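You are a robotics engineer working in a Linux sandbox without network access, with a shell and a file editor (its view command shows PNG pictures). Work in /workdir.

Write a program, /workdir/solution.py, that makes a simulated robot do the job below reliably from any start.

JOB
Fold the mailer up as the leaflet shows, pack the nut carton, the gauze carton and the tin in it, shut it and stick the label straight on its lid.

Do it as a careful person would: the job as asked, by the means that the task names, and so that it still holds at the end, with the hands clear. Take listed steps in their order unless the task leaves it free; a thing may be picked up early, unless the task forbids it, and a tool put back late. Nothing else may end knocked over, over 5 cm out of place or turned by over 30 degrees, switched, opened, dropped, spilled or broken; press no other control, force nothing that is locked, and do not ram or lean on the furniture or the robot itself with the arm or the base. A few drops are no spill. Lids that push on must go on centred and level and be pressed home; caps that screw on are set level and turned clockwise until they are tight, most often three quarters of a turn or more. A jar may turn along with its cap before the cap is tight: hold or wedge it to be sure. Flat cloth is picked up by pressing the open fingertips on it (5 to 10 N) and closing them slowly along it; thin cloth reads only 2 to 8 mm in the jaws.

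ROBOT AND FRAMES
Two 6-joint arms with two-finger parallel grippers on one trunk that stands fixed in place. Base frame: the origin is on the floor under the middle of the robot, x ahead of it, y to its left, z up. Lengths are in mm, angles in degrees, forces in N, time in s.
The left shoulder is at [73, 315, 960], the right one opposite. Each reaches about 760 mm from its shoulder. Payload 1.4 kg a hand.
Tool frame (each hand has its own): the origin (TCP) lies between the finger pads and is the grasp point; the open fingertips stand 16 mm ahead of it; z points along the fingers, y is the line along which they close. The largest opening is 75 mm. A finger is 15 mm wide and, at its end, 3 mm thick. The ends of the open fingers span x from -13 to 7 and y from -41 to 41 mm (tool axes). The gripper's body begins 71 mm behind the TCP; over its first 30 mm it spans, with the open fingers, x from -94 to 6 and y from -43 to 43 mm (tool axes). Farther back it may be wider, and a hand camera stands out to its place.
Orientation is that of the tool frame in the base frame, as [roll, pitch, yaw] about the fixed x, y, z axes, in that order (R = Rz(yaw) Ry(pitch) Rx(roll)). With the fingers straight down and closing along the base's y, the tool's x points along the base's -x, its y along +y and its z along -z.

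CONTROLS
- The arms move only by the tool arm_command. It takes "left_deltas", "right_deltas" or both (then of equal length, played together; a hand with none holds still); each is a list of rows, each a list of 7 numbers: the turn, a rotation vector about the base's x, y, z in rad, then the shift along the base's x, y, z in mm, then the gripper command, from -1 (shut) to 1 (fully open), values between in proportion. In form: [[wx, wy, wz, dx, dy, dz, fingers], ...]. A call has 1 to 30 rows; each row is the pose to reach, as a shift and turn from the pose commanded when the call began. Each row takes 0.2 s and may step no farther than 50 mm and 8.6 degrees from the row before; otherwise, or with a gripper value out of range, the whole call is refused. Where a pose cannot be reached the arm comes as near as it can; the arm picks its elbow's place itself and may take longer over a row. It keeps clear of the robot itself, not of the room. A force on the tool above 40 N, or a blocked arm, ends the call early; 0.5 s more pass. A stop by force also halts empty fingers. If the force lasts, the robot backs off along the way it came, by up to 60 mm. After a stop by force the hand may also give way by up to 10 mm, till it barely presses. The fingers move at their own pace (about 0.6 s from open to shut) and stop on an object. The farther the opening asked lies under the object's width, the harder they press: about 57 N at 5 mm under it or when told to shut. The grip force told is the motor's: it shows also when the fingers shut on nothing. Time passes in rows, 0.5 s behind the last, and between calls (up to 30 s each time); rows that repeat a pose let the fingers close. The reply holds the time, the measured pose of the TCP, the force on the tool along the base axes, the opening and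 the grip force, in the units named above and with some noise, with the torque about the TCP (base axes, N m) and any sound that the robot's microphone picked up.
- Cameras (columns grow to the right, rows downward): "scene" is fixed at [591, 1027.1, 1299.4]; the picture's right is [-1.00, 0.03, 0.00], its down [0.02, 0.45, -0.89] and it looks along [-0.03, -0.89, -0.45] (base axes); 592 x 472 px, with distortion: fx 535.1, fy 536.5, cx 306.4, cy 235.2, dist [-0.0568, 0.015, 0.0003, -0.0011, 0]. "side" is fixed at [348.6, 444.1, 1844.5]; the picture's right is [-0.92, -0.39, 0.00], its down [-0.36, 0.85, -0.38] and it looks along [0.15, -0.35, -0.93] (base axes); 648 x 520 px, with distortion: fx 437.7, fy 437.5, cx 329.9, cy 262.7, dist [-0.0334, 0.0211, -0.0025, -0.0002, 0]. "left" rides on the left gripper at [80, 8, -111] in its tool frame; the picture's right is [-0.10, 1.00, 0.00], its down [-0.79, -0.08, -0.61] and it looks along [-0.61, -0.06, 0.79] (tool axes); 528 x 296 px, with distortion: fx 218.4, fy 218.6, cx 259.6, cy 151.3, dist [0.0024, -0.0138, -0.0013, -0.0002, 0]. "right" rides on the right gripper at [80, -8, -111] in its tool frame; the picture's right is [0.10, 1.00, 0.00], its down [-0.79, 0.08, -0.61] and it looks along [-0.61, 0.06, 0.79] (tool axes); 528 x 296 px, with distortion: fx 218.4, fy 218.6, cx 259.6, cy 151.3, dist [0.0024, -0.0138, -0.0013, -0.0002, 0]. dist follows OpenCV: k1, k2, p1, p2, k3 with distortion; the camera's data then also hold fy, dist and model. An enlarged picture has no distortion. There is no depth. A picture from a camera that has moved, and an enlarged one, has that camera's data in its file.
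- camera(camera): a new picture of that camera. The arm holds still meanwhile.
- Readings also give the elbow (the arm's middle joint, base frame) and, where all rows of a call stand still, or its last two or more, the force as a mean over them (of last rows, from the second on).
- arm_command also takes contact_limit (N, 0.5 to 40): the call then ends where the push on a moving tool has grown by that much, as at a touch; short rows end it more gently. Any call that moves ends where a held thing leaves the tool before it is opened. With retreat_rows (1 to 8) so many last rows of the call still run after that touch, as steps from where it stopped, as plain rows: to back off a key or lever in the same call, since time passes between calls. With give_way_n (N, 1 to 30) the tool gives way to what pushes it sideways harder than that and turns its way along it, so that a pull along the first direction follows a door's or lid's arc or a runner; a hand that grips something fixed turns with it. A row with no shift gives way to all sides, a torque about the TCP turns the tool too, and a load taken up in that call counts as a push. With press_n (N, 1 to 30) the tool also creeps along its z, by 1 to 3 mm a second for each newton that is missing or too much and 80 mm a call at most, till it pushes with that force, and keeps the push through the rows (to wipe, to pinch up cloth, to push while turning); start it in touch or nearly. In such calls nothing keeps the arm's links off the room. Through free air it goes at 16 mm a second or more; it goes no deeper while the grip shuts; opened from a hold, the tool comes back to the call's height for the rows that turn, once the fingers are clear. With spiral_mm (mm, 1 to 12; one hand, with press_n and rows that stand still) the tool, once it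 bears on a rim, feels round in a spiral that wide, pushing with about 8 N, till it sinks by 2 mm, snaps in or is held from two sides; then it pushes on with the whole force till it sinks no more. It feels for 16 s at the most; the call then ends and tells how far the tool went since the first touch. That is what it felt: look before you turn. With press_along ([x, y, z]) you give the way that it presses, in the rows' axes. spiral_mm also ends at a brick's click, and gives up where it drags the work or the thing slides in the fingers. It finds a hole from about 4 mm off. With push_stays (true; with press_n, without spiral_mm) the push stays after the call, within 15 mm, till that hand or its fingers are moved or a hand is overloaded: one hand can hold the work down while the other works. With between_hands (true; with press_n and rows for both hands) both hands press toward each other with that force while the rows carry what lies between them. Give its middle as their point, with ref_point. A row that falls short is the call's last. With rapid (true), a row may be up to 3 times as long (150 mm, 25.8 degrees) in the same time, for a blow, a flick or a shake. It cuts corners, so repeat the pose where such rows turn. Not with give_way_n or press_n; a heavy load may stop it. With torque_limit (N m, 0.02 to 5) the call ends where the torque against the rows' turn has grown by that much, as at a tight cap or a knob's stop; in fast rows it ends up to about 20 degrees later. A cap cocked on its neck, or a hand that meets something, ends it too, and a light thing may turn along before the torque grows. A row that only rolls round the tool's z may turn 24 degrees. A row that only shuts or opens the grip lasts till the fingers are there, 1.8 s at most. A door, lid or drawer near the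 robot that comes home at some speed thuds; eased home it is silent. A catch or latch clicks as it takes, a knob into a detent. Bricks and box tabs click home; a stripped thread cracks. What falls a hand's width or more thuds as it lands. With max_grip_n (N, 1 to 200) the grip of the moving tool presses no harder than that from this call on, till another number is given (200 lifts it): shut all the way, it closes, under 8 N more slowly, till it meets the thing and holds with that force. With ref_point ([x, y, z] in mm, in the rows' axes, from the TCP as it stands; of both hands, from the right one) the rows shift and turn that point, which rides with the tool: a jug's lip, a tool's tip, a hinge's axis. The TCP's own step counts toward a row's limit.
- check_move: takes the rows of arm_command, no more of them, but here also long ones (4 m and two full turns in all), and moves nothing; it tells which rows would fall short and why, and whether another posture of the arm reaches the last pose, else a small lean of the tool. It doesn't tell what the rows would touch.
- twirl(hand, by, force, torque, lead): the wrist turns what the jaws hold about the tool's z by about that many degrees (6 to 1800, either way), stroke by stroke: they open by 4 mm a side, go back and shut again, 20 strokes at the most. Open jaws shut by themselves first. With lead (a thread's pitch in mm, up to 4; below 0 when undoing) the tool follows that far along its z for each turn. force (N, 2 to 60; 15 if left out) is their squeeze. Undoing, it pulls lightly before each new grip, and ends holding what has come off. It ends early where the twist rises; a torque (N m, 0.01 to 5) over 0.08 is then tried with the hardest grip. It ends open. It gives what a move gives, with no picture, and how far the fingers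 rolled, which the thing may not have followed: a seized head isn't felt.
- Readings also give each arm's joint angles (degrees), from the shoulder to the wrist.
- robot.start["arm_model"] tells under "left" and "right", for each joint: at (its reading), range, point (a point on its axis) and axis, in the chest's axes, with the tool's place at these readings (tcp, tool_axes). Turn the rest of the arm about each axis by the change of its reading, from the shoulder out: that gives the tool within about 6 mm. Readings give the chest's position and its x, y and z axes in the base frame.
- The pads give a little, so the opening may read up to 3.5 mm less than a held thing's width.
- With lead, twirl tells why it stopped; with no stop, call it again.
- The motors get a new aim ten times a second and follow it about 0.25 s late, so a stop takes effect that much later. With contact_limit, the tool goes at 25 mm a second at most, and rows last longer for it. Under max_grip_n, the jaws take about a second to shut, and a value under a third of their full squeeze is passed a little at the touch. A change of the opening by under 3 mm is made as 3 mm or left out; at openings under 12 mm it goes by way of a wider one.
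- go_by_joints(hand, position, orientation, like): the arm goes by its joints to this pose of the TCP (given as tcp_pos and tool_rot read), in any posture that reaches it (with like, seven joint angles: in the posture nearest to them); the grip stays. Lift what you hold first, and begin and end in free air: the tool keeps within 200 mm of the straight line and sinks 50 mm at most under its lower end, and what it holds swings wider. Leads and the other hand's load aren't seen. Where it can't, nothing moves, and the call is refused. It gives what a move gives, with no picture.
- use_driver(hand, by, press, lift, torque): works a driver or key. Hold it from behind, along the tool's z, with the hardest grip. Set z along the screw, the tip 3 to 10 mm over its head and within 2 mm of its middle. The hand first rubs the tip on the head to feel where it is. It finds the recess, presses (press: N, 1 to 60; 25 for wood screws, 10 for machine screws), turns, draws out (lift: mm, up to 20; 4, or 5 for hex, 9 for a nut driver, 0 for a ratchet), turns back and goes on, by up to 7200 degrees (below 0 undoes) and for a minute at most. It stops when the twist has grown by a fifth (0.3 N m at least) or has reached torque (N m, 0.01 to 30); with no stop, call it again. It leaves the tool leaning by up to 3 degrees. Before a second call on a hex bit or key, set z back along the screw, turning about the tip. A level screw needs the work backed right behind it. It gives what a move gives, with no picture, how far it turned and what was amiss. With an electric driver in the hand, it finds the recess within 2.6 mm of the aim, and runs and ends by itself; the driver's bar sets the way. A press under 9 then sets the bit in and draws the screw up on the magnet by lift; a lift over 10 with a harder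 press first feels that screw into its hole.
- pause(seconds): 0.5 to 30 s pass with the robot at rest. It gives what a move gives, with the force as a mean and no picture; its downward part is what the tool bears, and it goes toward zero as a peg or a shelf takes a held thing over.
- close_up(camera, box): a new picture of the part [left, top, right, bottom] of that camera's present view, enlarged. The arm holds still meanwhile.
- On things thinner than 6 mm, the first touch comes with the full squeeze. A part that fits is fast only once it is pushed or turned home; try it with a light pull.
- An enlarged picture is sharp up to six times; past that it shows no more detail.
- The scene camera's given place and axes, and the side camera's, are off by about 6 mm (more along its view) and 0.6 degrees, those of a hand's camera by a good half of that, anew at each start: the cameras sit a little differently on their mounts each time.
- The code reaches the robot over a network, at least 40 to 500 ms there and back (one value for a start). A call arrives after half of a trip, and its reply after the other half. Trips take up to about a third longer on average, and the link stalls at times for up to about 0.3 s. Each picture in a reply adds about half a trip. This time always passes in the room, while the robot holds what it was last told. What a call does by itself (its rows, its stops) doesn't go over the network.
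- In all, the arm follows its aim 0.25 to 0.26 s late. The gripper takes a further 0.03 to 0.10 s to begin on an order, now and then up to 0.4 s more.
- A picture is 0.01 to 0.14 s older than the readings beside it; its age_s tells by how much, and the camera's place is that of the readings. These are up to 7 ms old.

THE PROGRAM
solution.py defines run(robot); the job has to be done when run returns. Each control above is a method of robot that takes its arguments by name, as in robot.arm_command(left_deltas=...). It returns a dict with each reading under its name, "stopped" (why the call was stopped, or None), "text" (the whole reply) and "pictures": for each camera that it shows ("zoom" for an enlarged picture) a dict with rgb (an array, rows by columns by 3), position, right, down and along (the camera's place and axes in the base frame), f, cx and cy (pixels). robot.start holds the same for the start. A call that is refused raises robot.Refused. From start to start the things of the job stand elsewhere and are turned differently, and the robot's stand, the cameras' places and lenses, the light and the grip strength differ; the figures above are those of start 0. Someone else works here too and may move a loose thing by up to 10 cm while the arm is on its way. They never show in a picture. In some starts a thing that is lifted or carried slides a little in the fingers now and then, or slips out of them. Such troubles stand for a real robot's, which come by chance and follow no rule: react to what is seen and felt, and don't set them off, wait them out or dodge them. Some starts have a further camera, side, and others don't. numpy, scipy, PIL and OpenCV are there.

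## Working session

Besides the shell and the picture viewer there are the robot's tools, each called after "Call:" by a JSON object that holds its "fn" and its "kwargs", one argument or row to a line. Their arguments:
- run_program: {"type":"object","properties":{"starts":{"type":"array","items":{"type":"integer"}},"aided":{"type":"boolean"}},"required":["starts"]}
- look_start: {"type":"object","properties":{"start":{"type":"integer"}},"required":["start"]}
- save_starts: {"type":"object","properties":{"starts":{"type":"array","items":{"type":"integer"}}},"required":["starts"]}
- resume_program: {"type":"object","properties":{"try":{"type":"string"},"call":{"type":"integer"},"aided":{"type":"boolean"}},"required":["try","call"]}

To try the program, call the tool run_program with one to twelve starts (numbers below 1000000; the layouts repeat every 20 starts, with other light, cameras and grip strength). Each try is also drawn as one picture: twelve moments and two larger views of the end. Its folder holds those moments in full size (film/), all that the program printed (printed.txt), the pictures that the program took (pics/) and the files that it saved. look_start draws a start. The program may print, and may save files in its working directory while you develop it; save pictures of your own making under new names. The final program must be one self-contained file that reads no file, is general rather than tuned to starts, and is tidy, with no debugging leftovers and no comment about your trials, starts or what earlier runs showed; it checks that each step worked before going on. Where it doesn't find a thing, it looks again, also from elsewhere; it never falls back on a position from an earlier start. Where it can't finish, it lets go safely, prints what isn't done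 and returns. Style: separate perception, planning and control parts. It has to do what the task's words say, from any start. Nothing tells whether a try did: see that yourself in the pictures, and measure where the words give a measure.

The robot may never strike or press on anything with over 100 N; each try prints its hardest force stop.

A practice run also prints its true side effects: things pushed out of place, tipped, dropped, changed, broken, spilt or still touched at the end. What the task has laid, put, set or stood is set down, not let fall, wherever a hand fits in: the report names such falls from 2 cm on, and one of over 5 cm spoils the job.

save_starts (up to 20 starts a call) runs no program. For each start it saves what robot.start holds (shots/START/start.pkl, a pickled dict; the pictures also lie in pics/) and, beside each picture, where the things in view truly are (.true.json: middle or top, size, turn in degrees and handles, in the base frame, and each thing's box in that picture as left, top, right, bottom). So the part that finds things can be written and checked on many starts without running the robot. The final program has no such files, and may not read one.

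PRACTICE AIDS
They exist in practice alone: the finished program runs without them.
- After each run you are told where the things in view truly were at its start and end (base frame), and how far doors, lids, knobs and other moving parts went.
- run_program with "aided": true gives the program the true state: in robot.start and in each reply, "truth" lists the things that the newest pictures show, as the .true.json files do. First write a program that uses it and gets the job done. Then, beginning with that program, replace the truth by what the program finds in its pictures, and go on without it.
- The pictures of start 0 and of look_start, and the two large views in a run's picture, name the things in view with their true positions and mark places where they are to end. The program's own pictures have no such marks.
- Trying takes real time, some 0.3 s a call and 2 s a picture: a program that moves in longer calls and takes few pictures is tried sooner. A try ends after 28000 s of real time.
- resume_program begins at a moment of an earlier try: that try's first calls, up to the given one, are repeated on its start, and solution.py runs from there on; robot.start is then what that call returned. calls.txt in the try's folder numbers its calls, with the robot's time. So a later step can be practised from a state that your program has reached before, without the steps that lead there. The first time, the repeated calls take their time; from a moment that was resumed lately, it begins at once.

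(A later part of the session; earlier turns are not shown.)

```bash
cd /workdir && cat src/ctl.py src/job.py src/dev.py
```

```text
DEAD_UP, DEAD_DOWN = vec(.33, 1.28, .72, .75, .72, .55), vec(.33, 1.4, 1.1, .75, .72, .55)


def read_pose(reply, hand):
    return frame(Rotation.from_euler('xyz', reply[hand + '_tool_rot'], degrees=True).as_matrix(), reply[hand + '_tcp_pos'])


def lead(heading):
    """How far a joint's aim has to run ahead of it to overcome its friction."""
    return heading * np.where(heading > 0, DEAD_UP, DEAD_DOWN)


class Rig:
    """Drives the soft arms to true poses, and takes pictures."""

    def __init__(self, robot, world):
        self.robot, self.world, self.reply = robot, world, robot.start
        self.aimed = {h: read_pose(self.reply, h) for h in HANDS}
        self.heading = {h: np.zeros(6) for h in HANDS}
        self.gap = {h: min(75.0, self.reply[h + '_finger_gap']) for h in HANDS}
        self.push = {h: np.zeros(3) for h in HANDS}
        self.sounds, self.adrift = [], set()
        for hand in HANDS:
            MOUNTS[hand] = inverse(self.aimed[hand]) @ View(robot.start['pictures'][hand]).given
        self.cameras = {name: View(p, name, self.postures()) for name, p in robot.start['pictures'].items()}
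        self.goal = {h: self.tool(h) for h in HANDS}

    def joints(self, hand):
        q = joints_for(hand, read_pose(self.reply, hand))
        coarse = np.delete(np.array(self.reply[hand + '_joint angles'], float), 2)
        return coarse if q is None or np.abs(q - coarse).max() > 0.5 else (q + coarse) / 2

    def posture(self, hand):
        return Posture(hand, self.joints(hand), self.heading[hand], max(0.0, self.reply[hand + '_finger_gap']))

    def postures(self):
        return {h: self.posture(h) for h in HANDS}

    def tool(self, hand):
        return self.world.tool(self.posture(hand))

    def tip(self, hand):
        return apply(self.tool(hand), TIP)

    def force(self, hand):
        return np.array(self.reply.get(hand + '_mean force', self.reply[hand + '_ft_force']), float)

    def opening(self, hand):
        return self.reply[hand + '_finger_gap']

    def _joints_to_read(self, hand, pose, heading, error):
        """The joint readings at which the tool truly has this pose; error is the last known read-to-true step."""
        for _ in range(2):
            read = pose @ inverse(error)
            q = joints_for(hand, read)
            if q is None:
                raise Failed(f'the {hand} arm cannot reach {np.round(pose[:3, 3])}')
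            error = inverse(read) @ self.world.tool(Posture(hand, q, heading, 0))
        exact = joints_for(hand, pose @ inverse(error))
        return q if exact is None else exact, error

    def _aims(self, hand, goals):
        """Poses to command for these goals, ahead of them by the joints' friction and the push; with the headings."""
        last, heading, out = self.joints(hand), self.heading[hand].copy(), []
        error = inverse(link_frames(hand, last)[-1]) @ self.tool(hand)
        play = self.world.x[self.world.at[hand]][18:24]
        for goal in goals:
            q, error = self._joints_to_read(hand, goal.pose, heading, error)
            turned = np.where(np.abs(q - last) > 0.12, np.sign(q - last), heading)
            q += (turned - heading) * play
            last = np.where((q - last) * turned > 0, q, last)
            heading = turned
            aim = np.clip(q + lead(heading) + strain(hand, q, goal.push), LIMITS[:, 0] + .7, LIMITS[:, 1] - .7)
            out.append((link_frames(hand, aim)[-1], goal.gap, heading))
        return out

    def _resample(self, paths, speed, turn):
        """Cut the hands' paths, which have equally many goals, into rows of at most this length and turn."""
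        rows = {h: [] for h in paths}
        last = {h: Goal(self.goal[h], self.gap[h], self.push[h]) for h in paths}
        for i in range(max(map(len, paths.values()))):
            ends = {h: p[min(i, len(p) - 1)] for h, p in paths.items()}
            ends = {h: g if isinstance(g, Goal) else Goal(g) for h, g in ends.items()}
            count = 1 + int(max(max(*np.divide(apart(last[h].pose, ends[h].pose), (speed, turn)),
                                    np.linalg.norm(ends[h].push - last[h].push) / 2) for h in paths))
            for h, b in ends.items():
                a = last[h]
                gap = a.gap if b.gap is None else b.gap
                rows[h] += [Goal(blend(a.pose, b.pose, s), a.gap + s * (gap - a.gap), a.push + s * (b.push - a.push))
                            for s in np.arange(1, count + 1) / count]
                last[h] = rows[h][-1]
        return rows

    def _send(self, aims, **options):
        """Play rows of (pose, opening, heading). Returns False if the robot ended them early."""
        steps = {h: [] for h in aims}
        for i in range(len(next(iter(aims.values())))):
            before = {h: steps[h][-1][0] if steps[h] else self.aimed[h] for h in aims}
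            count = 1 + int(max(max(np.divide(apart(before[h], aims[h][i][0]), (48, 8.3))) for h in aims))
            for h in aims:
                pose, gap, heading = aims[h][i]
                steps[h] += [(blend(before[h], pose, (k + 1) / count), gap, heading) for k in range(count)]
        for first in range(0, len(next(iter(steps.values()))), 30):
            rows = {}
            for h, todo in steps.items():
                A = self.aimed[h]
                rows[h + '_deltas'] = [np.r_[rotvec_of(P[:3, :3] @ A[:3, :3].T), P[:3, 3] - A[:3, 3],
                                             np.clip(gap / 37.5 - 1, -1, 1)].tolist() for P, gap, _ in todo[first:first + 30]]
            self.reply = self.robot.arm_command(**rows, **options)
            for h, todo in steps.items():
                self.aimed[h], self.gap[h], self.heading[h] = todo[first:first + 30][-1]
            self.after_call()
            if self.reply['stopped'] or 'out of reach' in self.reply['text']:
                for h in [h for h in steps if self.reply['stopped'] or h + ' hand out of reach' in self.reply['text']]:
                    self.adrift.add(h)
                    self.aimed[h] = read_pose(self.reply, h)
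                    self.goal[h], self.push[h] = self.tool(h), np.zeros(3)
                return False
        return True

    def after_call(self):
        pass

    def move(self, paths, speed=25.0, turn=6.0, dwell=1, **options):
        """Lead one hand or both through goals (or bare poses). Speed and turn are per row."""
        rows = self._resample(paths, speed, turn)
        aims = {h: self._aims(h, r) for h, r in rows.items()}
        for h, r in rows.items():
            self.goal[h], self.push[h] = r[-1].pose, r[-1].push
        return self._send({h: a + a[-1:] * dwell for h, a in aims.items()}, **options)

    def regain(self, hand):
        """After a call that ended early the commanded pose is unknown: in free air, command it anew."""
        if hand in self.adrift:
            pose = read_pose(self.reply, hand)
            try:
                self.reply = self.robot.go_by_joints(
                    hand=hand, position=pose[:3, 3].tolist(),
                    orientation=Rotation.from_matrix(pose[:3, :3]).as_euler('xyz', degrees=True).tolist())
            except self.robot.Refused:
                return
            self.aimed[hand], self.goal[hand] = pose, self.tool(hand)
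            self.adrift.remove(hand)

    def wait(self, seconds):
        self.reply = self.robot.pause(seconds=seconds)
        self.after_call()

    def settle(self, hand, within=1.0, tries=4):
        """In free air, nudge the joints until the fingertip is this near its goal. Returns how near it is."""
        for attempt in range(tries + 1):
            miss = np.linalg.norm(self.tip(hand) - apply(self.goal[hand], TIP))
            if miss <= within or attempt == tries:
                return miss
            now, heading = self.joints(hand), self.heading[hand]
            frames = link_frames(hand, now)
            q, _ = self._joints_to_read(hand, self.goal[hand], heading, inverse(frames[6]) @ self.tool(hand))
            levers = np.radians(joint_levers(hand, frames, apply(frames[6], TIP))).T
            wanted, best = apply(self.goal[hand], TIP) - self.tip(hand), None
            for flips in np.ndindex(2, 1, 2, 2, 2, 1):
                way = np.where(flips, -1, 1) * np.where(heading == 0, 1, heading)
                A = np.vstack([levers, np.eye(6) * 0.6]) * way
                size, cost = nnls(A, np.r_[wanted, 0.6 * (q - now)])
                cost += 0.35 * sum(flips)
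                if best is None or cost < best[0]:
                    best = cost, way, size * way
            _, way, change = best
            play = self.world.x[self.world.at[hand]][18:24]
            aim = np.where(way == heading, joints_for(hand, self.aimed[hand]), now + lead(way) + 2 * play * way) + change
            aim = np.clip(aim, LIMITS[:, 0] + .7, LIMITS[:, 1] - .7)
            self._send({hand: [(link_frames(hand, aim)[-1], self.gap[hand], way)] * 2})

    def picture(self, camera, around=None):
        """A new view; with points to keep in it, an enlarged one."""
        if around is None:
            picture = self.robot.camera(camera=camera)['pictures'][camera]
        else:
            whole = self.cameras[camera]
            whole.postures = self.postures()
            pixels = whole.project(around, self.world.camera_pose(whole))
            low = np.clip(pixels.min(0) - 4, 0, whole.size - 40)
            high = np.clip(pixels.max(0) + 4, low + 40, whole.size)
            picture = self.robot.close_up(camera=camera, box=[int(v) for v in (*low, *high)])['pictures']['zoom']
        view = View(picture, camera, self.postures())
        view.pose = self.world.camera_pose(view)
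        return view


BREAKING, BENDING = 2.6, 0.85


def crease_length(crease):
    _, point, out, outline, _ = PANELS[crease]
    o = np.array(outline) - point
    return np.ptp(o[np.abs(o @ out) < 0.01] @ (out[1], -out[0]))


class Job:
    def __init__(self, rig):
        self.rig, self.world = rig, rig.world
        self.planner = Planner(self.world)

    def other_arm(self, hand):
        other = OTHER[hand]
        return self.planner.arm_cloud(other, self.rig.tool(other), self.rig.gap[other])

    def travel(self, hand, goal):
        rig = self.rig
        rig.regain(hand)
        way = self.planner.route(hand, rig.goal[hand], goal.pose, max(goal.gap, rig.gap[hand]), self.other_arm(hand))
        if not rig.move({hand: [Goal(link_frames(hand, q)[6], goal.gap) for q in way]}, speed=45, turn=8):
            raise Failed(f'the {hand} hand was stopped on its way')

    def lookout(self, hand):
        target = self.world.ground[:3, 3] + (10, 0, 60)
        return self.planner.choose(hand, *viewing(hand, target, -55 * SIDE[hand], 36, 330))[1][0]

    def look(self):
        for hand in HANDS:
            self.travel(hand, self.lookout(hand))
        self.see([self.rig.picture(hand) for hand in HANDS])

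    def see(self, views):
        return self.world.observe(views)

    def drag(self, places):
        rig = self.rig
        paths = {hand: self.planner.choose(hand, *dragging(hand, places, self.table_edge))[1] for hand in HANDS}
        for hand in HANDS:
            self.travel(hand, paths[hand][0])
        rig.move({hand: path[1:4] for hand, path in paths.items()}, speed=5)
        rig.say('down')
        rig.move({hand: path[4:-1] for hand, path in paths.items()}, speed=10)
        rig.say('dragged')
        rig.move({hand: [Goal(rig.tool(hand)), path[-1]] for hand, path in paths.items()}, speed=10)
        self.world.may_have_slid(10, 5, places[-1])

    def pair(self, hand, options, path, spots, force):
        """Plan a stroke, and a hold for the other hand that keeps clear of it."""
        other, planner = OTHER[hand], self.planner
        away = self.world.ground[:3, 0] * SIDE[other] - UP
        spot = apply(self.world.ground, (*spots[0][1:], CARD))
        kept_free, plans = planner.arm_cloud(other, placed(aim(away, -UP), spot), 0), []
        for extent in (40, 90, 1000):
            try:
                cost, work = planner.choose(hand, options, path, kept_free[np.linalg.norm(kept_free - spot, axis=1) < extent])
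                more, hold = planner.choose(other, *holding(self.world, other, spots, force, [g.folds for g in work[::2]]),
                                            planner.swept(hand, work))
            except Failed:
                continue
            plans.append((cost + more, work, hold[:4]))
            if more < 1.5:
                break
        if not plans:
            raise Failed('no room for both hands')
        return min(plans, key=lambda plan: plan[0])[1:]

    def hold(self, hand, hold):
        self.travel(hand, hold[0])
        self.rig.move({hand: hold[1:]}, speed=5)

    def let_go(self, hand, hold):
        self.rig.move({hand: hold[-2::-1]}, speed=10)

    def pry(self, hand, crease, panel, edge, inward, force, spots, angle=50):
        rig, other = self.rig, OTHER[hand]
        work, hold = self.pair(hand, *prying(self.world, crease, panel, edge, inward, force, angle), spots, 10 + 1.3 * force)
        self.hold(other, hold)
        self.travel(hand, work[0])
        rig.move({hand: work[1:2]}, speed=10)
        rig.move({hand: work[2:3]}, speed=2)
        self.trace('down', hand)
        for goal in work[3:-2]:
            rig.move({hand: [goal], other: [Goal(hold[-1].pose, 0, hold[-1].push - 0.6 * goal.push * (1, 1, 0))]}, speed=2)
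            self.trace('pry', hand)
        rig.wait(4)
        rig.move({hand: work[-2:], other: hold[-1:]}, speed=6)
        self.let_go(other, hold)
        self.world.expect(crease, 0.4 * angle, 10)

    def sweep(self, hand, crease, panel, edge, inward, depth, angle, options, spots):
        rig, other = self.rig, OTHER[hand]
        options, path = sweeping(self.world, crease, panel, edge, inward, depth, angle, BENDING * crease_length(crease), options)
        work, hold = self.pair(hand, options, path, spots, 16)
        top = max(range(len(work)), key=lambda i: work[i].folds.get(crease, -90))
        self.hold(other, hold)
        self.travel(hand, work[0])
        for i in range(1, top + 1, 3):
            rig.move({hand: work[i:min(i + 3, top + 1)]}, speed=6)
            self.trace('sweep', hand)
        rig.wait(10)
        rig.move({hand: work[top + 1:]}, speed=10)
        self.let_go(other, hold)
        self.world.expect(crease, 0.585 * angle, 10)


# ---- development helpers (not in the final program)
import pickle, base64, zlib, time
np.set_printoptions(suppress=True, precision=1, linewidth=200)
SHORT={'front wall':'front','back wall':'back','lid':'lid','tuck flap':'tuck'}
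for _s,_t in (('left','L'),('right','R')):
    for _a,_b in (('front ear','front_ear'),('back ear','back_ear'),('outer wall','outer'),('wall top','top'),('inner wall','inner'),('lid wing','wing')): SHORT[_s+' '+_a]=_b+_t
def abbr(n): return n.replace('front_ear','fe').replace('back_ear','be').replace('outer','o').replace('inner','i').replace('wing','w').replace('top','t').replace('front','F').replace('back','B')
class DevRig(Rig):
    known={};shots=[];truth={};fresh={};log=[];ncall=0
    def after_call(s):
        for l in s.reply['text'].split('\n'):
            if l and not l.startswith(('left_','right_','time','chest')) and 'allow a turn' not in l: print('   !',l[:200])
        s.note(s.reply)
        with open('log.pkl','ab') as f: pickle.dump({h:(s.joints(h),joints_for(h,s.aimed[h]),s.heading[h],s.force(h),s.reply[h+'_torque'],s.push[h]) for h in HANDS if h not in s.adrift},f)
    def note(s,r):
        DevRig.fresh={}
        for t in r.get('truth',[]):
            s.truth[t['name']]=t
            if 'now' in t: DevRig.fresh[SHORT[t['name'][7:]]]=DevRig.known[SHORT[t['name'][7:]]]=t['now']
    def say(s,tag,hands=HANDS):
        Mi=inverse(s.world.ground);t=f"{tag:8s}"
        for h in hands:
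            part=foremost(s.goal[h][:3,:3],-UP,s.gap[h]);p=apply(Mi@s.tool(h),part);c=apply(Mi@s.goal[h],part)
            t+=f" {h[0]}{p} e{c-p} F{(Mi[:3,:3]@s.force(h)).round()}"
        m=s.truth.get('mailer')
        if m: t+=f" M{apply(Mi,m['centre']).round()} {wrap(m['yaw']-s.world.x[5]):.0f} {m['tilt']} "+' '.join(f'{abbr(n)}={a:.0f}' for n,a in s.fresh.items() if abs(a)>1.5)
        print(' '.join(t.split()).replace('[ ','['))
    def keep(s,v,overlay=False,tag=''):
        im=v.rgb.copy()
        if overlay:
            _,px,_,_,seen=s.world.edges_in(v,s.world.panels())
            for p in px[seen]: cv2.circle(im,(int(round(p[0])),int(round(p[1]))),1,(255,0,0),-1)
        k=min(400/im.shape[1],300/im.shape[0]);im=cv2.resize(im,None,fx=k,fy=k,interpolation=cv2.INTER_AREA)
        o=np.zeros((300,400,3),np.uint8);o[:im.shape[0],:im.shape[1]]=im[:300,:400];cv2.putText(o,f'{len(s.shots)} {tag}',(3,14),0,.5,(255,255,0));s.shots.append(o)
        ims=s.shots[(len(s.shots)-1)//16*16:];ims=ims+[o*0]*(-len(ims)%4)
        cv2.imwrite(f'mont{(len(s.shots)-1)//16}.jpg',np.vstack([np.hstack(ims[i:i+4]) for i in range(0,len(ims),4)])[...,::-1])
    def snap(s,cam='scene',at=(0,0,60),w=200,tag=''):
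        if cam in HANDS: v=s.picture(cam)
        else:
            c=apply(s.world.ground,at);R=s.cameras[cam].pose[:3,:3]
            v=s.picture(cam,[c+w*(R[:,0]+.75*R[:,1])*k for k in (-1,1)])
        s.keep(v,tag=tag);s.record([v],tag);return v
    def record(s,views,tag):
        d=dict(tag=tag,x=s.world.x.copy(),cov=s.world.cov.astype(float),fresh=dict(s.fresh),mailer=s.truth.get('mailer'),mounts=MOUNTS,
          views=[dict(camera=v.camera,post={h:(p.q,p.heading,p.gap) for h,p in v.postures.items()},pic=dict(rgb=cv2.imencode('.png',v.rgb)[1],right=v.given[:3,0],down=v.given[:3,1],along=v.given[:3,2],position=v.given[:3,3],f=v.f[0],fy=v.f[1],cx=v.centre[0],cy=v.centre[1],dist=v.dist)) for v in views])
        with open('views.pkl','ab') as f: pickle.dump(d,f)
    def checkpoint(s,name,extra=None):
        s.reply=s.robot.pause(seconds=0.5);s.note(s.reply)
        d={k:getattr(s,k) for k in s.__dict__ if k not in ('robot','world','reply','cameras')}
        cams={n:dict(rgb=v.rgb.shape,right=v.given[:3,0],down=v.given[:3,1],along=v.given[:3,2],position=v.given[:3,3],f=v.f[0],fy=v.f[1],cx=v.centre[0],cy=v.centre[1],dist=v.dist) for n,v in s.cameras.items()}
        pickle.dump(dict(rig=d,world=s.world.__dict__,cams=cams,mounts=MOUNTS,extra=extra),open(f'ck_{name}_{s.reply["time_s"]}.pkl','wb'))
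def restore(robot,blob):
    d=pickle.loads(zlib.decompress(base64.b64decode(blob)))
    w=World();w.__dict__.update(d['world']);MOUNTS.update(d['mounts'])
    r=DevRig.__new__(DevRig);r.__dict__.update(d['rig']);r.robot=robot;r.world=w;r.reply=robot.start;r.note(robot.start)
    r.cameras={n:View(dict(c,rgb=np.zeros(c['rgb'],np.uint8)),n,r.postures()) for n,c in d['cams'].items()}
    r.extra=d['extra'];r.__dict__.setdefault('adrift',set())
    return w,r
def at(w,p,R,tip=TIP): return w.ground@frame(R,np.asarray(p,float)-R@tip)
class DevJob(Job):
    off=vec(4,0)
    def trace(s,tag,hand): s.rig.say(tag,[hand])
    def pair(s,hand,*a):
        t=time.time();work,hold=Job.pair(s,hand,*a);G=inverse(s.world.ground)
        A,B=G@work[2].pose,G@hold[-1].pose
        print(f'plan {time.time()-t:.0f}s work z',A[:3,2],'x',A[:3,0],'hold',apply(B,TIP).round(),'z',B[:3,2],'x',B[:3,0]);return work,hold
    def see(s,views):
        r,w=s.rig,s.world;m=r.truth['mailer']
        r.record(views,'look');r.say('look',[])
        w.x[[0,1,5]]=m['centre'][0]+s.off[0],m['centre'][1]+s.off[1],m['yaw'];w.may_have_slid(1,1)
        for k,v in r.fresh.items(): w.expect(k,v,1)
        w.observe(views);print('   saw',w.x[[0,1,5]],' '.join(f'{abbr(n)}={a:.0f}' for n,a in w.folds.items() if abs(a)>1.5))
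        r.keep(views[0],True)
_choose=Planner.choose
def _why(s,hand,options,path,arms=np.zeros((0,3)),**k):
    try: return _choose(s,hand,options,path,arms,**k)
    except Failed:
        rows=[];E=np.zeros((0,3));rooms={}
        for o in [options[i] for i in s.random.permutation(len(options))[:400]]:
            row=[]
            for g in path(*o[1:]):
                q=joints_for(hand,g.pose);key=str(g.folds)
                if key not in rooms: rooms[key]=s.room(g.folds)
                row.append([-99,0,0,0] if q is None else [s.joint_room(hand,q,g.push),s.clearance(hand,q,g.gap,E,E),s.clearance(hand,q,g.gap,rooms[key],E),s.clearance(hand,q,g.gap,E,arms)])
            row=np.array(row);rows.append((np.minimum(row.min(0),0)[[0,2,3]].sum(),row,path(*o[1:])))
        for sc,row,gs in sorted(rows,key=lambda r:-r[0])[:3]:
            g=gs[row[:,0].argmin()];A=inverse(s.world.ground)@g.pose
            print('  why',hand,'z',A[:3,2],'x',A[:3,0],'[joint,self,room,arms]',row.min(0).round(),'at',row.argmin(0),'of',len(row),'q',joints_for(hand,g.pose))
        raise
Planner.choose=_why

def guarded(f):
    def g(robot):
        import traceback
        try: f(robot)
        except Exception as e: print('EXC',repr(e),[(t.name,t.lineno) for t in traceback.extract_tb(e.__traceback__)][1:])
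    return g
```

```bash
cd /workdir && cat src/plan.py; cat fake.py
```

```text
BEAM_FRONT, BEAM_TOP = 166.0, 862.0
HAND_MARGINS = vec(*[0, 2, 5, 7] * 2, 8, 8, 10, 8, 8)
DRAG_PRESS = 4.0
OTHER = {'left': 'right', 'right': 'left'}


class Failed(Exception):
    """A step could not be done."""


class Goal:
    """A true tool pose to pass through: the opening there, a force to push with, and the folds expected by then."""

    def __init__(self, pose, gap=None, push=(0, 0, 0), folds=None):
        self.pose, self.gap, self.push, self.folds = pose, gap, vec(*push), folds or {}


def thinned(points, cell):
    return points[np.unique(np.round(points / cell).astype(int), axis=0, return_index=True)[1]]


def filled(solid, cell):
    """Points spread through a convex solid."""
    size = np.linalg.norm(np.ptp(solid, axis=0))
    shares = np.linspace(0, 1, int(size / cell) + 2)[:, None, None, None]
    return thinned((solid[:, None] * shares + solid[None] * (1 - shares)).reshape(-1, 3), cell)


class Shape:
    """Convex solids that move together."""

    def __init__(self, solids, cell):
        planes = [np.unique(ConvexHull(s).equations.round(4), axis=0) for s in solids]
        self.solids, self.planes = solids, np.vstack(planes)
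        self.first = np.cumsum([0] + [len(p) for p in planes[:-1]])
        self.points = thinned(np.vstack([filled(s, cell) for s in solids]), cell)
        self.low, self.high = self.points.min(0) - 50, self.points.max(0) + 50

    def distances(self, pose, cloud):
        """From each solid to the nearest point of the cloud, 50 mm at most."""
        local = apply(inverse(pose), cloud)
        local = local[((local > self.low) & (local < self.high)).all(1)]
        if not len(local):
            return np.full(len(self.first), 50.0)
        heights = self.planes[:, :3] @ local.T + self.planes[:, 3:]
        return np.minimum([part.max(0).min() for part in np.split(heights, self.first[1:])], 50)


@lru_cache(None)
def hand_shape(hand, gap):
    return Shape(hand_solids(hand, gap), 12)


FINGER_POINTS = np.vstack([filled(solid, 1.5) for solid in hand_solids('left', 0)[0:5:4]])
ARM_SHAPES = [(link, Shape([solid], 25)) for link, solid in ARM_SOLIDS]


def _panel_points():
    grid = np.mgrid[-240:241:8, -128:297:8].reshape(2, -1).T
    points = {}
    for index, name in enumerate(PANELS):
        flat = np.vstack([grid[off_outline(name, grid) < 0], EDGE_POINT[EDGE_PANEL == index]])
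        points[name] = np.column_stack([flat, np.full(len(flat), CARD / 2)])
    return points


PANEL_POINTS = _panel_points()


def foremost(R, direction, gap=0.0):
    """The point of the fingertips (tool frame) that leads when the tool, turned by R, goes this way."""
    corners = np.array([(x, k * (gap / 2 + y), 16) for x in (-3, 6) for y in (0, 2) for k in (-1, 1)])
    weights = np.exp(2 * corners @ (R.T @ unit(direction)))
    return weights @ corners / weights.sum()


def placed(R, point, part=TIP):
    """The tool pose that brings this part of the tool to a point."""
    return frame(R, point - R @ part)


def fan(R, leans=(0,), swings=(0,), twists=(0,), weights=(1, 1, 1)):
    """Orientations round R, each with a cost: leant about its x, swung about the closing line, twisted about the
    fingers; and each of them also half a turn round."""
    out = []
    for angles in product(leans, swings, twists):
        turned = R @ rot((1, 0, 0), angles[0]) @ rot((0, 1, 0), angles[1]) @ rot(UP, angles[2])
        cost = np.dot(weights, np.square(angles)) / 900
        out += [(cost, turned), (cost, turned * (-1, -1, 1))]
    return out


def facing(z, y):
    """Tool orientation with the fingers along z, closing along y."""
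    return aim(z, np.cross(y, z))


class Planner:
    """Finds hand orientations and ways that are in reach and clear of everything."""

    def __init__(self, world):
        self.world, self.things = world, {}
        self.random = np.random.default_rng(0)

    def mailer_cloud(self, folds=None):
        frames = self.world.panels(**(folds or {}))
        cloud = np.vstack([apply(frames[name], points) for name, points in PANEL_POINTS.items()])
        return cloud[cloud[:, 2] > TABLE + 4]

    def arm_cloud(self, hand, pose, gap):
        parts, q = [apply(pose, hand_shape(hand, round(gap)).points)], joints_for(hand, pose)
        if q is not None:
            frames = link_frames(hand, q)
            parts += [apply(frames[link], shape.points) for link, shape in ARM_SHAPES]
        return np.vstack(parts)

    def swept(self, hand, goals):
        return thinned(np.vstack([self.arm_cloud(hand, g.pose, g.gap) for g in goals]), 12)

    def room(self, folds=None):
        return np.vstack([self.mailer_cloud(folds), *self.things.values()])

    def joint_room(self, hand, q, push=None):
        """How many degrees the tightest joint has left while it pushes."""
        q = q - self.world.x[self.world.at[hand]][:6]
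        both = np.array([q, q if push is None or not push.any() else q + strain(hand, q, push)])
        return min((both - LIMITS[:, 0]).min(), (LIMITS[:, 1] - both).min(), both[:, 2].min() - 25) - 3

    def clearance(self, hand, q, gap, room, arms, tips=None):
        """What is left over the margins round the arm. Fingertips may touch unless they are given a margin."""
        frames, shape = link_frames(hand, q), hand_shape(hand, round(gap))
        heights = np.array([(solid @ frames[6][2, :3]).min() for solid in shape.solids]) + frames[6][2, 3] - TABLE - CARD
        left = np.minimum(shape.distances(frames[6], room), heights)
        if tips is None:
            left[[0, 4]] = 50
        left = (left - np.maximum(HAND_MARGINS, tips or 0)).min()
        own = np.vstack([apply(frames[6], shape.points)] + [apply(frames[k], s.points) for k, s in ARM_SHAPES[1:]])
        left = min(left, np.maximum(own[:, 0] - BEAM_FRONT, own[:, 2] - BEAM_TOP).min() - 8)
        left = min(left, shape.distances(frames[6], arms).min() - 22)
        near = np.vstack([arms, room[::4]])
        for link, part in ARM_SHAPES:
            left = min(left, part.distances(frames[link], near if link > 1 else own[:len(shape.points)])[0] - 15)
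        return left

    def choose(self, hand, options, path, arms=np.zeros((0, 3)), least=0.0):
        """Of options (cost, *arguments), the one whose path(*arguments) is cheapest, counting want of room.
        Returns its cost and its goals."""
        rooms, best = {}, (np.inf, None)
        for cost, *arguments in sorted(options, key=lambda option: option[0]):
            if cost >= best[0]:
                break
            goals = path(*arguments)
            joints = [joints_for(hand, g.pose) for g in goals]
            if any(q is None or self.joint_room(hand, q) < 0 for q in joints):
                continue
            slack = min(self.joint_room(hand, q, g.push) for q, g in zip(joints, goals))
            cost += np.inf if slack < 0 else max(0, 1 - slack / 8) ** 2
            tight = 0.0
            for q, goal in sorted(zip(joints, goals), key=lambda _: self.random.random()):
                if cost + tight >= best[0]:
                    break
                key = tuple(goal.folds.items())
                if key not in rooms:
                    rooms[key] = self.room(goal.folds)
                left = self.clearance(hand, q, goal.gap, rooms[key], arms)
                tight = max(tight, np.inf if left < least else 2 * max(0, 1 - left / 8) ** 2)
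            if cost + tight < best[0]:
                best = cost + tight, goals
        if best[1] is None:
            raise Failed(f'no clear pose for the {hand} hand')
        return best

    def route(self, hand, start, end, gap, arms):
        """Joint angles along a clear way between two poses."""
        room, a, b = self.room(), joints_for(hand, start), joints_for(hand, end)
        if a is None or b is None:
            raise Failed(f'the {hand} hand cannot get there')
        ends = [(q, min(0.0, self.clearance(hand, q, gap, room, arms, 14) - 1)) for q in (a, b)]

        def steps(p, q):
            return np.linspace(p, q, int(np.abs((q - p) * (1, 1, 1, .6, .5, .3)).max() / 1.5) + 2)[1:]

        def clear(p, q):
            for s in self.random.permutation(steps(p, q)):
                allowed = min(0.0, *(short * (1 - np.abs(s - e).max() / 25) for e, short in ends))
                if self.clearance(hand, s, gap, room, arms, 14) < allowed:
                    return False
            return True

        def beside(pose, spread):
            shift = self.random.uniform(0, spread) * UP - self.random.uniform(0, spread) * pose[:3, 2]
            turn = rot_of(self.random.normal(0, spread / 500, 3))
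            q = joints_for(hand, frame(turn @ pose[:3, :3], pose[:3, 3] + shift + self.random.normal(0, spread / 3, 3)))
            return q if q is not None and self.joint_room(hand, q) > 0 else None

        trees, way = ([[a]], [[b]]), [a, b] if clear(a, b) else None
        for attempt in range(400):
            if way:
                break
            mine, theirs = trees[attempt % 2], trees[1 - attempt % 2]
            branch = mine[self.random.integers(len(mine))]
            q = beside(link_frames(hand, branch[-1])[6], self.random.uniform(30, 130))
            if q is not None and clear(branch[-1], q):
                mine.append(branch + [q])
                meet = min(theirs, key=lambda other: np.abs(other[-1] - q).sum())
                if clear(q, meet[-1]):
                    way = (mine[-1] + meet[::-1])[::-1 if attempt % 2 else 1]
        if not way:
            raise Failed(f'no clear way for the {hand} hand')
        for i in range(len(way) - 2, 0, -1):
            if clear(way[i - 1], way[i + 1]):
                del way[i]
        return [s for p, q in zip(way, way[1:]) for s in steps(p, q)[::-2][::-1]]


def viewing(hand, target, bearing, dip, distance):
    """The hand's camera looks at a point, from about this far, along about this bearing and dip."""
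    def path(turn, steeper, farther, off):
        along = rot(UP, bearing + turn) @ rot((0, 1, 0), dip + steeper)[:, 0]
        right = unit(np.cross(UP, along))
        axes = rot(right, off) @ np.column_stack([right, np.cross(along, right), along])
        return [Goal(frame(axes, target - along * (distance + farther)) @ inverse(MOUNTS[hand]), 0)]
    changes = product(range(-40, 41, 10), range(-18, 19, 6), (-50, 0, 50), (-16, -8, 0, 8))
    return [(np.square(np.divide(c, (25, 15, 70, 15))).sum(), *c) for c in changes], path


def dragging(hand, places, table_edge):
    """The shut fingertips bear on the flat blank, to the hand's side of its middle, and go with it through places."""
    spots = np.vstack([p[off_outline(name, p) < -18] for name, p in PANEL_POINTS.items()])
    tracks = np.array([apply(place, spots) for place in places])
    middle = tracks.mean((0, 1))
    wanted = (min(middle[0], 420), middle[1] + 100 * SIDE[hand], middle[2])
    track = tracks[:, np.argmin(np.linalg.norm(tracks - wanted, axis=2).mean(0) +
                                1000 * (tracks[..., 0].min(0) < table_edge + 35))] + CARD / 2 * UP
    ways = np.diff(track, axis=0)
    ways /= np.linalg.norm(ways, axis=1)[:, None] + 2

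    def path(R):
        part = foremost(R, -UP)
        goals = [Goal(placed(R, track[0] + up * UP, part), 0) for up in (35, 6, -1)]
        goals += [Goal(placed(R, p, part), 0, DRAG_PRESS * (0.5 * way - UP)) for p, way in zip(track, [0 * UP, *ways])]
        return goals + [Goal(placed(R, track[-1] + 35 * UP, part), 0)]
    ahead = unit((track.mean(0) - BASE[hand]) * (1, 1, 0))
    return fan(aim(0.3 * ahead - UP, -ahead), (-10, 0, 10), range(-24, 25, 8), weights=(2, 2, 0)), path


def prying(world, crease, panel, edge, inward, force, angle):
    """One finger's pad bears on the cut edge of a flat panel and carries it up by friction."""
    def at(a):
        F = world.panels(**{crease: a})[panel]
        return apply(F, (*edge, -1)), F[:3, :3] @ unit((*inward, 0))
    now = world.folds[crease]
    arc = [(a, *at(a)) for a in now + (angle - now) * vec(0, .1, .25, .45, .7, 1)]
    _, start, ahead = arc[0]
    gap = 40.0

    def path(R, follow):
        part = foremost(R, -UP, gap)
        part[1] = np.sign(part[1]) * gap / 2
        goals = [Goal(placed(R, start - back * ahead + up * UP, part), gap) for back, up in ((12, 35), (9, 10), (7, 0))]
        for a, p, way in arc:
            pose = placed(rot(np.cross(UP, ahead), follow * (a - now)) @ R, p, part)
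            goals.append(Goal(pose, gap, force * way - UP * (a == now), {crease: a}))
        return goals + [Goal(frame(p=-back * way) @ pose, gap, folds={crease: angle}) for back in (3, 20)]
    turns = fan(facing(0.25 * ahead - UP, ahead), (-5, 0, 5), range(-40, 41, 8), weights=(8, 2, 0))
    return [(cost + more, R, follow) for cost, R in turns for more, follow in ((0, .4), (.3, 0), (.2, .8))], path


def behind(F, panel, edge, inward, depth, R):
    """The tool pose in which the shut fingers, reaching this far past an edge, just touch the panel's outer face."""
    for share in (1, .75, .5, .3, .15, 0):
        pose = placed(R, apply(F, (*(edge + share * depth * unit(inward)), 0)), foremost(R, F[:3, 2]))
        local = apply(inverse(F) @ pose, FINGER_POINTS)
        sunk = local[off_outline(panel, local) <= 0, 2].max(initial=0)
        pose[:3, 3] -= sunk * F[:3, 2]
        if sunk < 12 and above_table(pose) is pose:
            break
    return above_table(pose)


def above_table(pose):
    short = TABLE + 2.5 - apply(pose, foremost(pose[:3, :3], -UP))[2]
    return frame(p=short * UP) @ pose if short > 0 else pose


def sweeping(world, crease, panel, edge, inward, depth, angle, moment, turns):
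    """The shut fingers push on a panel's outer face, take it round its crease and ease it back."""
    now = world.folds[crease]
    rest, axis = max(now, 0.6 * angle), crease_line(world.panels(), crease)[1]
    lever = (edge + depth * unit(inward) - PANELS[crease][1]) @ PANELS[crease][2]
    arc = [(a, min(1, (a - now) / 35)) for a in np.linspace(now, angle, int((angle - now) / 15) + 2)]
    arc += [(a, 0) for a in np.linspace(angle, rest, 4)[1:]]
    arc = [(a, share * moment / lever, world.panels(**{crease: a})[panel]) for a, share in arc]

    def aside(goal, F, room):
        away = unit(-F[:3, 2] - 2 * max(F[2, 2], 0) * F[:3, :2] @ unit(inward))
        near = above_table(frame(p=room * away) @ goal.pose)
        return [Goal(pose, 0, folds=goal.folds) for pose in (near, frame(p=8 * away - (depth + 25) * near[:3, 2]) @ near)]

    def path(R, follow):
        goals = [Goal(behind(F, panel, edge, inward, depth, rot(axis, follow * (a - now)) @ R), 0, force * F[:3, 2],
                      {crease: a}) for a, force, F in arc]
        return aside(goals[0], arc[0][2], 10)[::-1] + goals + aside(goals[-1], arc[-1][2], 10 + lever / 8)
    return [(cost + abs(follow), R, follow) for cost, R in turns for follow in (-.15, 0, .25)], path


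def holding(world, hand, spots, force, states):
    """The shut fingertips press a flat panel on the table, at one of these spots (cost, x, y), while the mailer goes
    through these states."""
    inward = world.ground[:3, 0] * SIDE[hand]
    turns = fan(facing(0.3 * inward - UP, world.ground[:3, 1]), range(-45, 46, 15), range(-36, 37, 12), (-45, 0, 45, 90),
                (.5, .5, .01))

    def path(R, spot):
        p, part = apply(world.ground, (*spot, CARD)), foremost(R, -UP)
        goals = [Goal(placed(R, p - 30 * R[:, 2], part), 0), Goal(placed(R, p + 6 * UP, part), 0),
                 Goal(placed(R, p - UP, part), 0)]
        return goals + [Goal(placed(R, p, part), 0, -force * UP, folds) for folds in states]
    return [(cost + more, R, spot) for cost, R in turns for more, *spot in spots], path
"""dry run of solution.py against a kinematic stand-in: catches code and planning errors.  python3 fake.py"""
import sys,time,numpy as np
import solution as S
from solution import *
class Fake:
    Refused=RuntimeError
    def __init__(s):
        d=pickle.loads(zlib.decompress(base64.b64decode(S.CK)));s.P=dict(d['rig']['aimed']);s.g=dict(d['rig']['gap']);s.cams=d['cams'];s.t=0;s.n=0;s.start=s.rep()
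    def rep(s):
        r=dict(stopped=None,text='',time_s=round(s.t,1))
        for h in HANDS: r.update({h+'_tcp_pos':s.P[h][:3,3],h+'_tool_rot':Rotation.from_matrix(s.P[h][:3,:3]).as_euler('xyz',degrees=True),h+'_joint angles':np.insert(joints_for(h,s.P[h]),2,0),h+'_finger_gap':s.g[h],h+'_ft_force':[0,0,0],h+'_torque':[0,0,0],h+'_finger_force':0})
        return r
    def arm_command(s,**k):
        s.n+=1
        for h in HANDS:
            if h+'_deltas' in k: d=k[h+'_deltas'][-1];n=len(k[h+'_deltas']);s.P[h]=frame(rot_of(d[:3])@s.P[h][:3,:3],s.P[h][:3,3]+d[3:6]);s.g[h]=(d[6]+1)*37.5
        s.t+=.2*n+.7;return s.rep()
    def pause(s,seconds): s.t+=seconds;return s.rep()
    def camera(s,camera,box=None): p=dict(s.cams[camera],rgb=np.zeros(s.cams[camera]['rgb'],np.uint8));return dict(pictures={camera:p,'zoom':p})
    close_up=camera
import os;os.makedirs('/tmp/fake',exist_ok=True);os.chdir('/tmp/fake');os.system('rm -f *')
DevJob.see=lambda s,*a,**k:None;DevRig.say=DevJob.trace=lambda *a,**k:None
f=Fake();t=time.time();S.run(f);print('calls',f.n,'sim',f.t,'cpu',time.time()-t)
```

View /workdir/leaflet.png

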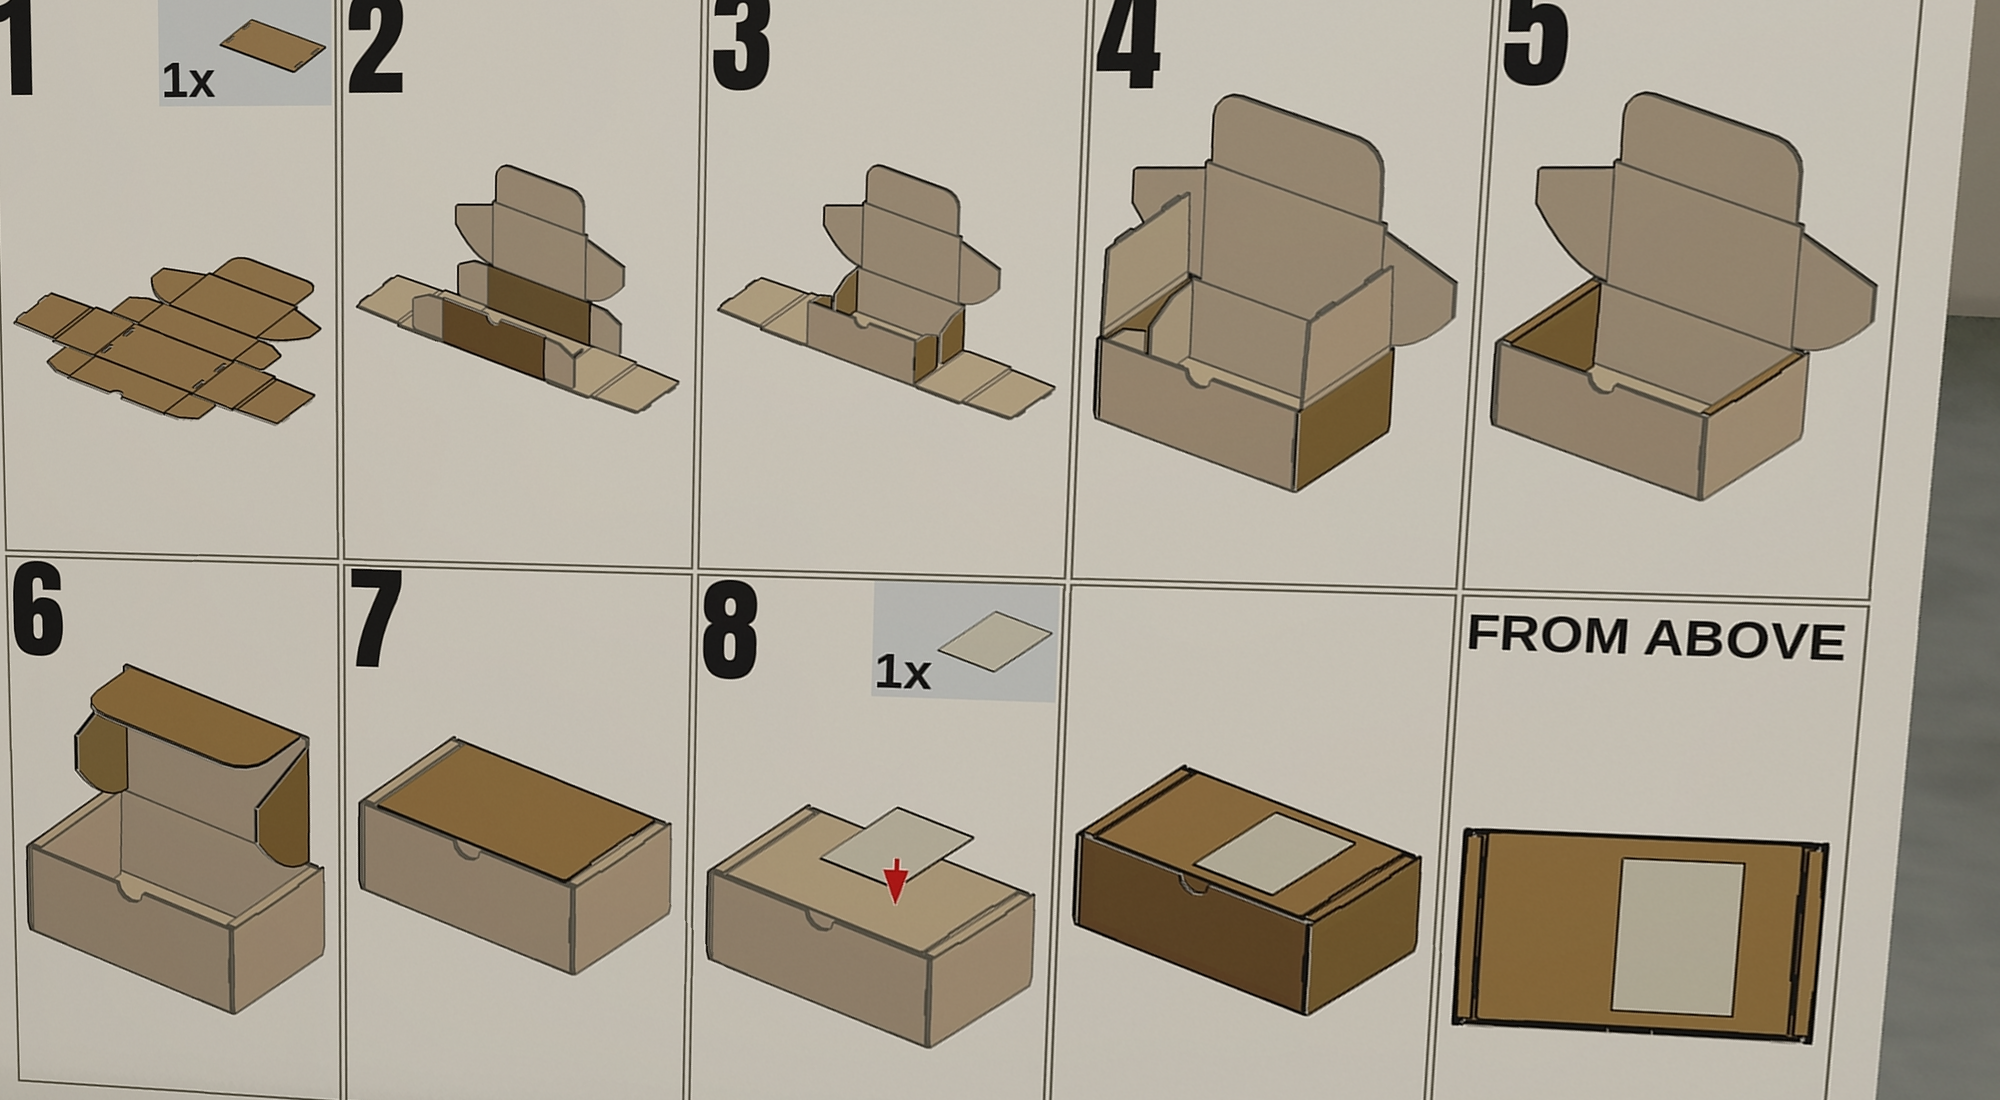

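View /workdir/start0/pics/000_scene.png

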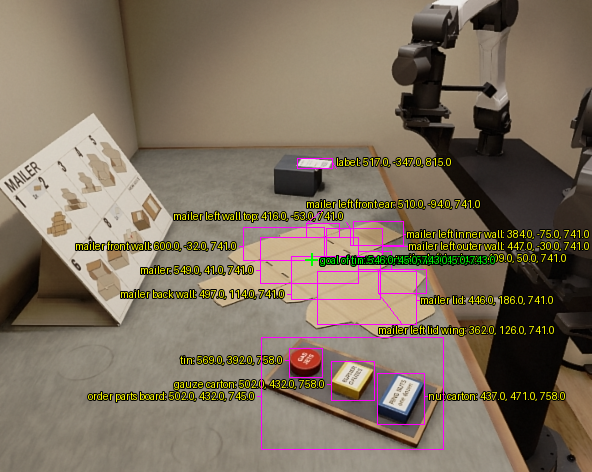

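```bash
cd /workdir && ls; ls runs | tail -5; ls runs/022_start1; python3 -c "
import json
d=json.load(open([f for f in __import__('glob').glob('shots/1/pics/*side*.true.json')][0]))
for t in (d if isinstance(d,list) else d.get('things',d)): print(t)
" | cut -c1-330
```

```text
blank_rect.png
fake.py
fk.sh
hd.sh
lay.py
leaflet.png
lib.py
mk.sh
pics
runs
shots
solution.py
src
start0
018_start1
019_start1
020_start1
021_start1
022_start1
calls.txt
ck_pried_410.8.pkl
ck_walls_535.9.pkl
film
film.png
log.pkl
mont0.jpg
pics
printed.txt
solution.py
views.pkl
{'name': 'mailer', 'centre': [404.0, -60.0, 741.0], 'size': [176.0, 108.0, 3.0], 'yaw': -97.0, 'tilt': 0, 'foot_top_z': [740.0, 743.0], 'box': [323, 295, 392, 360]}
{'name': 'nut carton', 'centre': [609.0, 330.0, 758.0], 'size': [72.0, 42.0, 17.0], 'yaw': 74.0, 'tilt': 0, 'foot_top_z': [750.0, 767.0], 'box': [268, 195, 293, 221]}
{'name': 'mailer inside', 'top': [408.0, -60.0, 743.0], 'size': [132.0, 81.0], 'yaw': -97.0}
{'name': 'gauze carton', 'centre': [537.0, 351.0, 758.0], 'size': [52.0, 44.0, 17.0], 'yaw': 74.0, 'tilt': 0, 'foot_top_z': [750.0, 767.0], 'box': [252, 212, 274, 235]}
{'name': 'tin', 'centre': [462.0, 372.0, 758.0], 'size': [48.0, 48.0, 17.0], 'yaw': 74.0, 'tilt': 0, 'foot_top_z': [750.0, 767.0], 'box': [237, 232, 253, 248]}
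{'name': 'label', 'centre': [484.0, -322.0, 815.0], 'size': [60.0, 85.0, 0.0], 'yaw': -72.0, 'tilt': 0, 'foot_top_z': [814.0, 816.0], 'box': [443, 330, 468, 365]}
{'name': 'mailer right inner wall', 'centre': [379.0, -259.0, 741.0], 'handles': [[375.0, -287.0, 741.0]], 'moves': 'turns', 'axis': [-0.99, 0.12, 0.0], 'pivot': [383.0, -225.0, 741.0], 'now': 0.0, 'shut_open': [90.0, 0.0], 'box': [393, 347, 432, 389]}
{'name': 'mailer right wall top', 'centre': [384.0, -222.0, 741.0], 'moves': 'turns', 'axis': [-0.99, 0.12, 0.0], 'pivot': [384.0, -218.0, 741.0], 'now': 0.0, 'shut_open': [90.0, 0.0], 'box': [392, 346, 412, 375]}
{'name': 'label feeder', 'centre': [522.0, -309.0, 777.0], 'size': [120.0, 118.0, 75.0], 'yaw': -72.0, 'tilt': 0, 'foot_top_z': [740.0, 815.0], 'box': [428, 309, 480, 358]}
{'name': 'mailer right outer wall', 'centre': [388.0, -183.0, 741.0], 'moves': 'turns', 'axis': [-0.99, 0.12, 0.0], 'pivot': [393.0, -148.0, 741.0], 'now': -0.0, 'shut_open': [90.0, 0.0], 'box': [371, 330, 412, 375]}
{'name': 'mailer right front ear', 'centre': [303.0, -157.0, 741.0], 'handles': [[304.0, -176.0, 741.0]], 'moves': 'turns', 'axis': [-0.99, 0.12, 0.0], 'pivot': [304.0, -133.0, 741.0], 'now': -0.0, 'shut_open': [90.0, 0.0], 'box': [356, 361, 383, 384]}
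{'name': 'mailer right back ear', 'centre': [478.0, -179.0, 741.0], 'handles': [[472.0, -196.0, 741.0]], 'moves': 'turns', 'axis': [-0.99, 0.12, 0.0], 'pivot': [483.0, -155.0, 741.0], 'now': 0.0, 'shut_open': [90.0, 0.0], 'box': [392, 311, 415, 338]}
{'name': 'order parts board', 'centre': [537.0, 351.0, 745.0], 'size': [120.0, 240.0, 10.0], 'yaw': 74.0, 'tilt': 0, 'foot_top_z': [740.0, 750.0], 'box': [223, 187, 304, 264]}
{'name': 'mailer right lid wing', 'centre': [567.0, -184.0, 741.0], 'handles': [[573.0, -213.0, 741.0]], 'moves': 'turns', 'axis': [-0.99, 0.12, 0.0], 'pivot': [569.0, -158.0, 741.0], 'now': 0.0, 'shut_open': [90.0, 0.0], 'box': [403, 283, 433, 311]}
{'name': 'mailer front wall', 'centre': [315.0, -49.0, 741.0], 'moves': 'turns', 'axis': [0.12, 0.99, 0.0], 'pivot': [350.0, -53.0, 741.0], 'now': 0.0, 'shut_open': [90.0, 0.0], 'box': [309, 325, 370, 379]}
```

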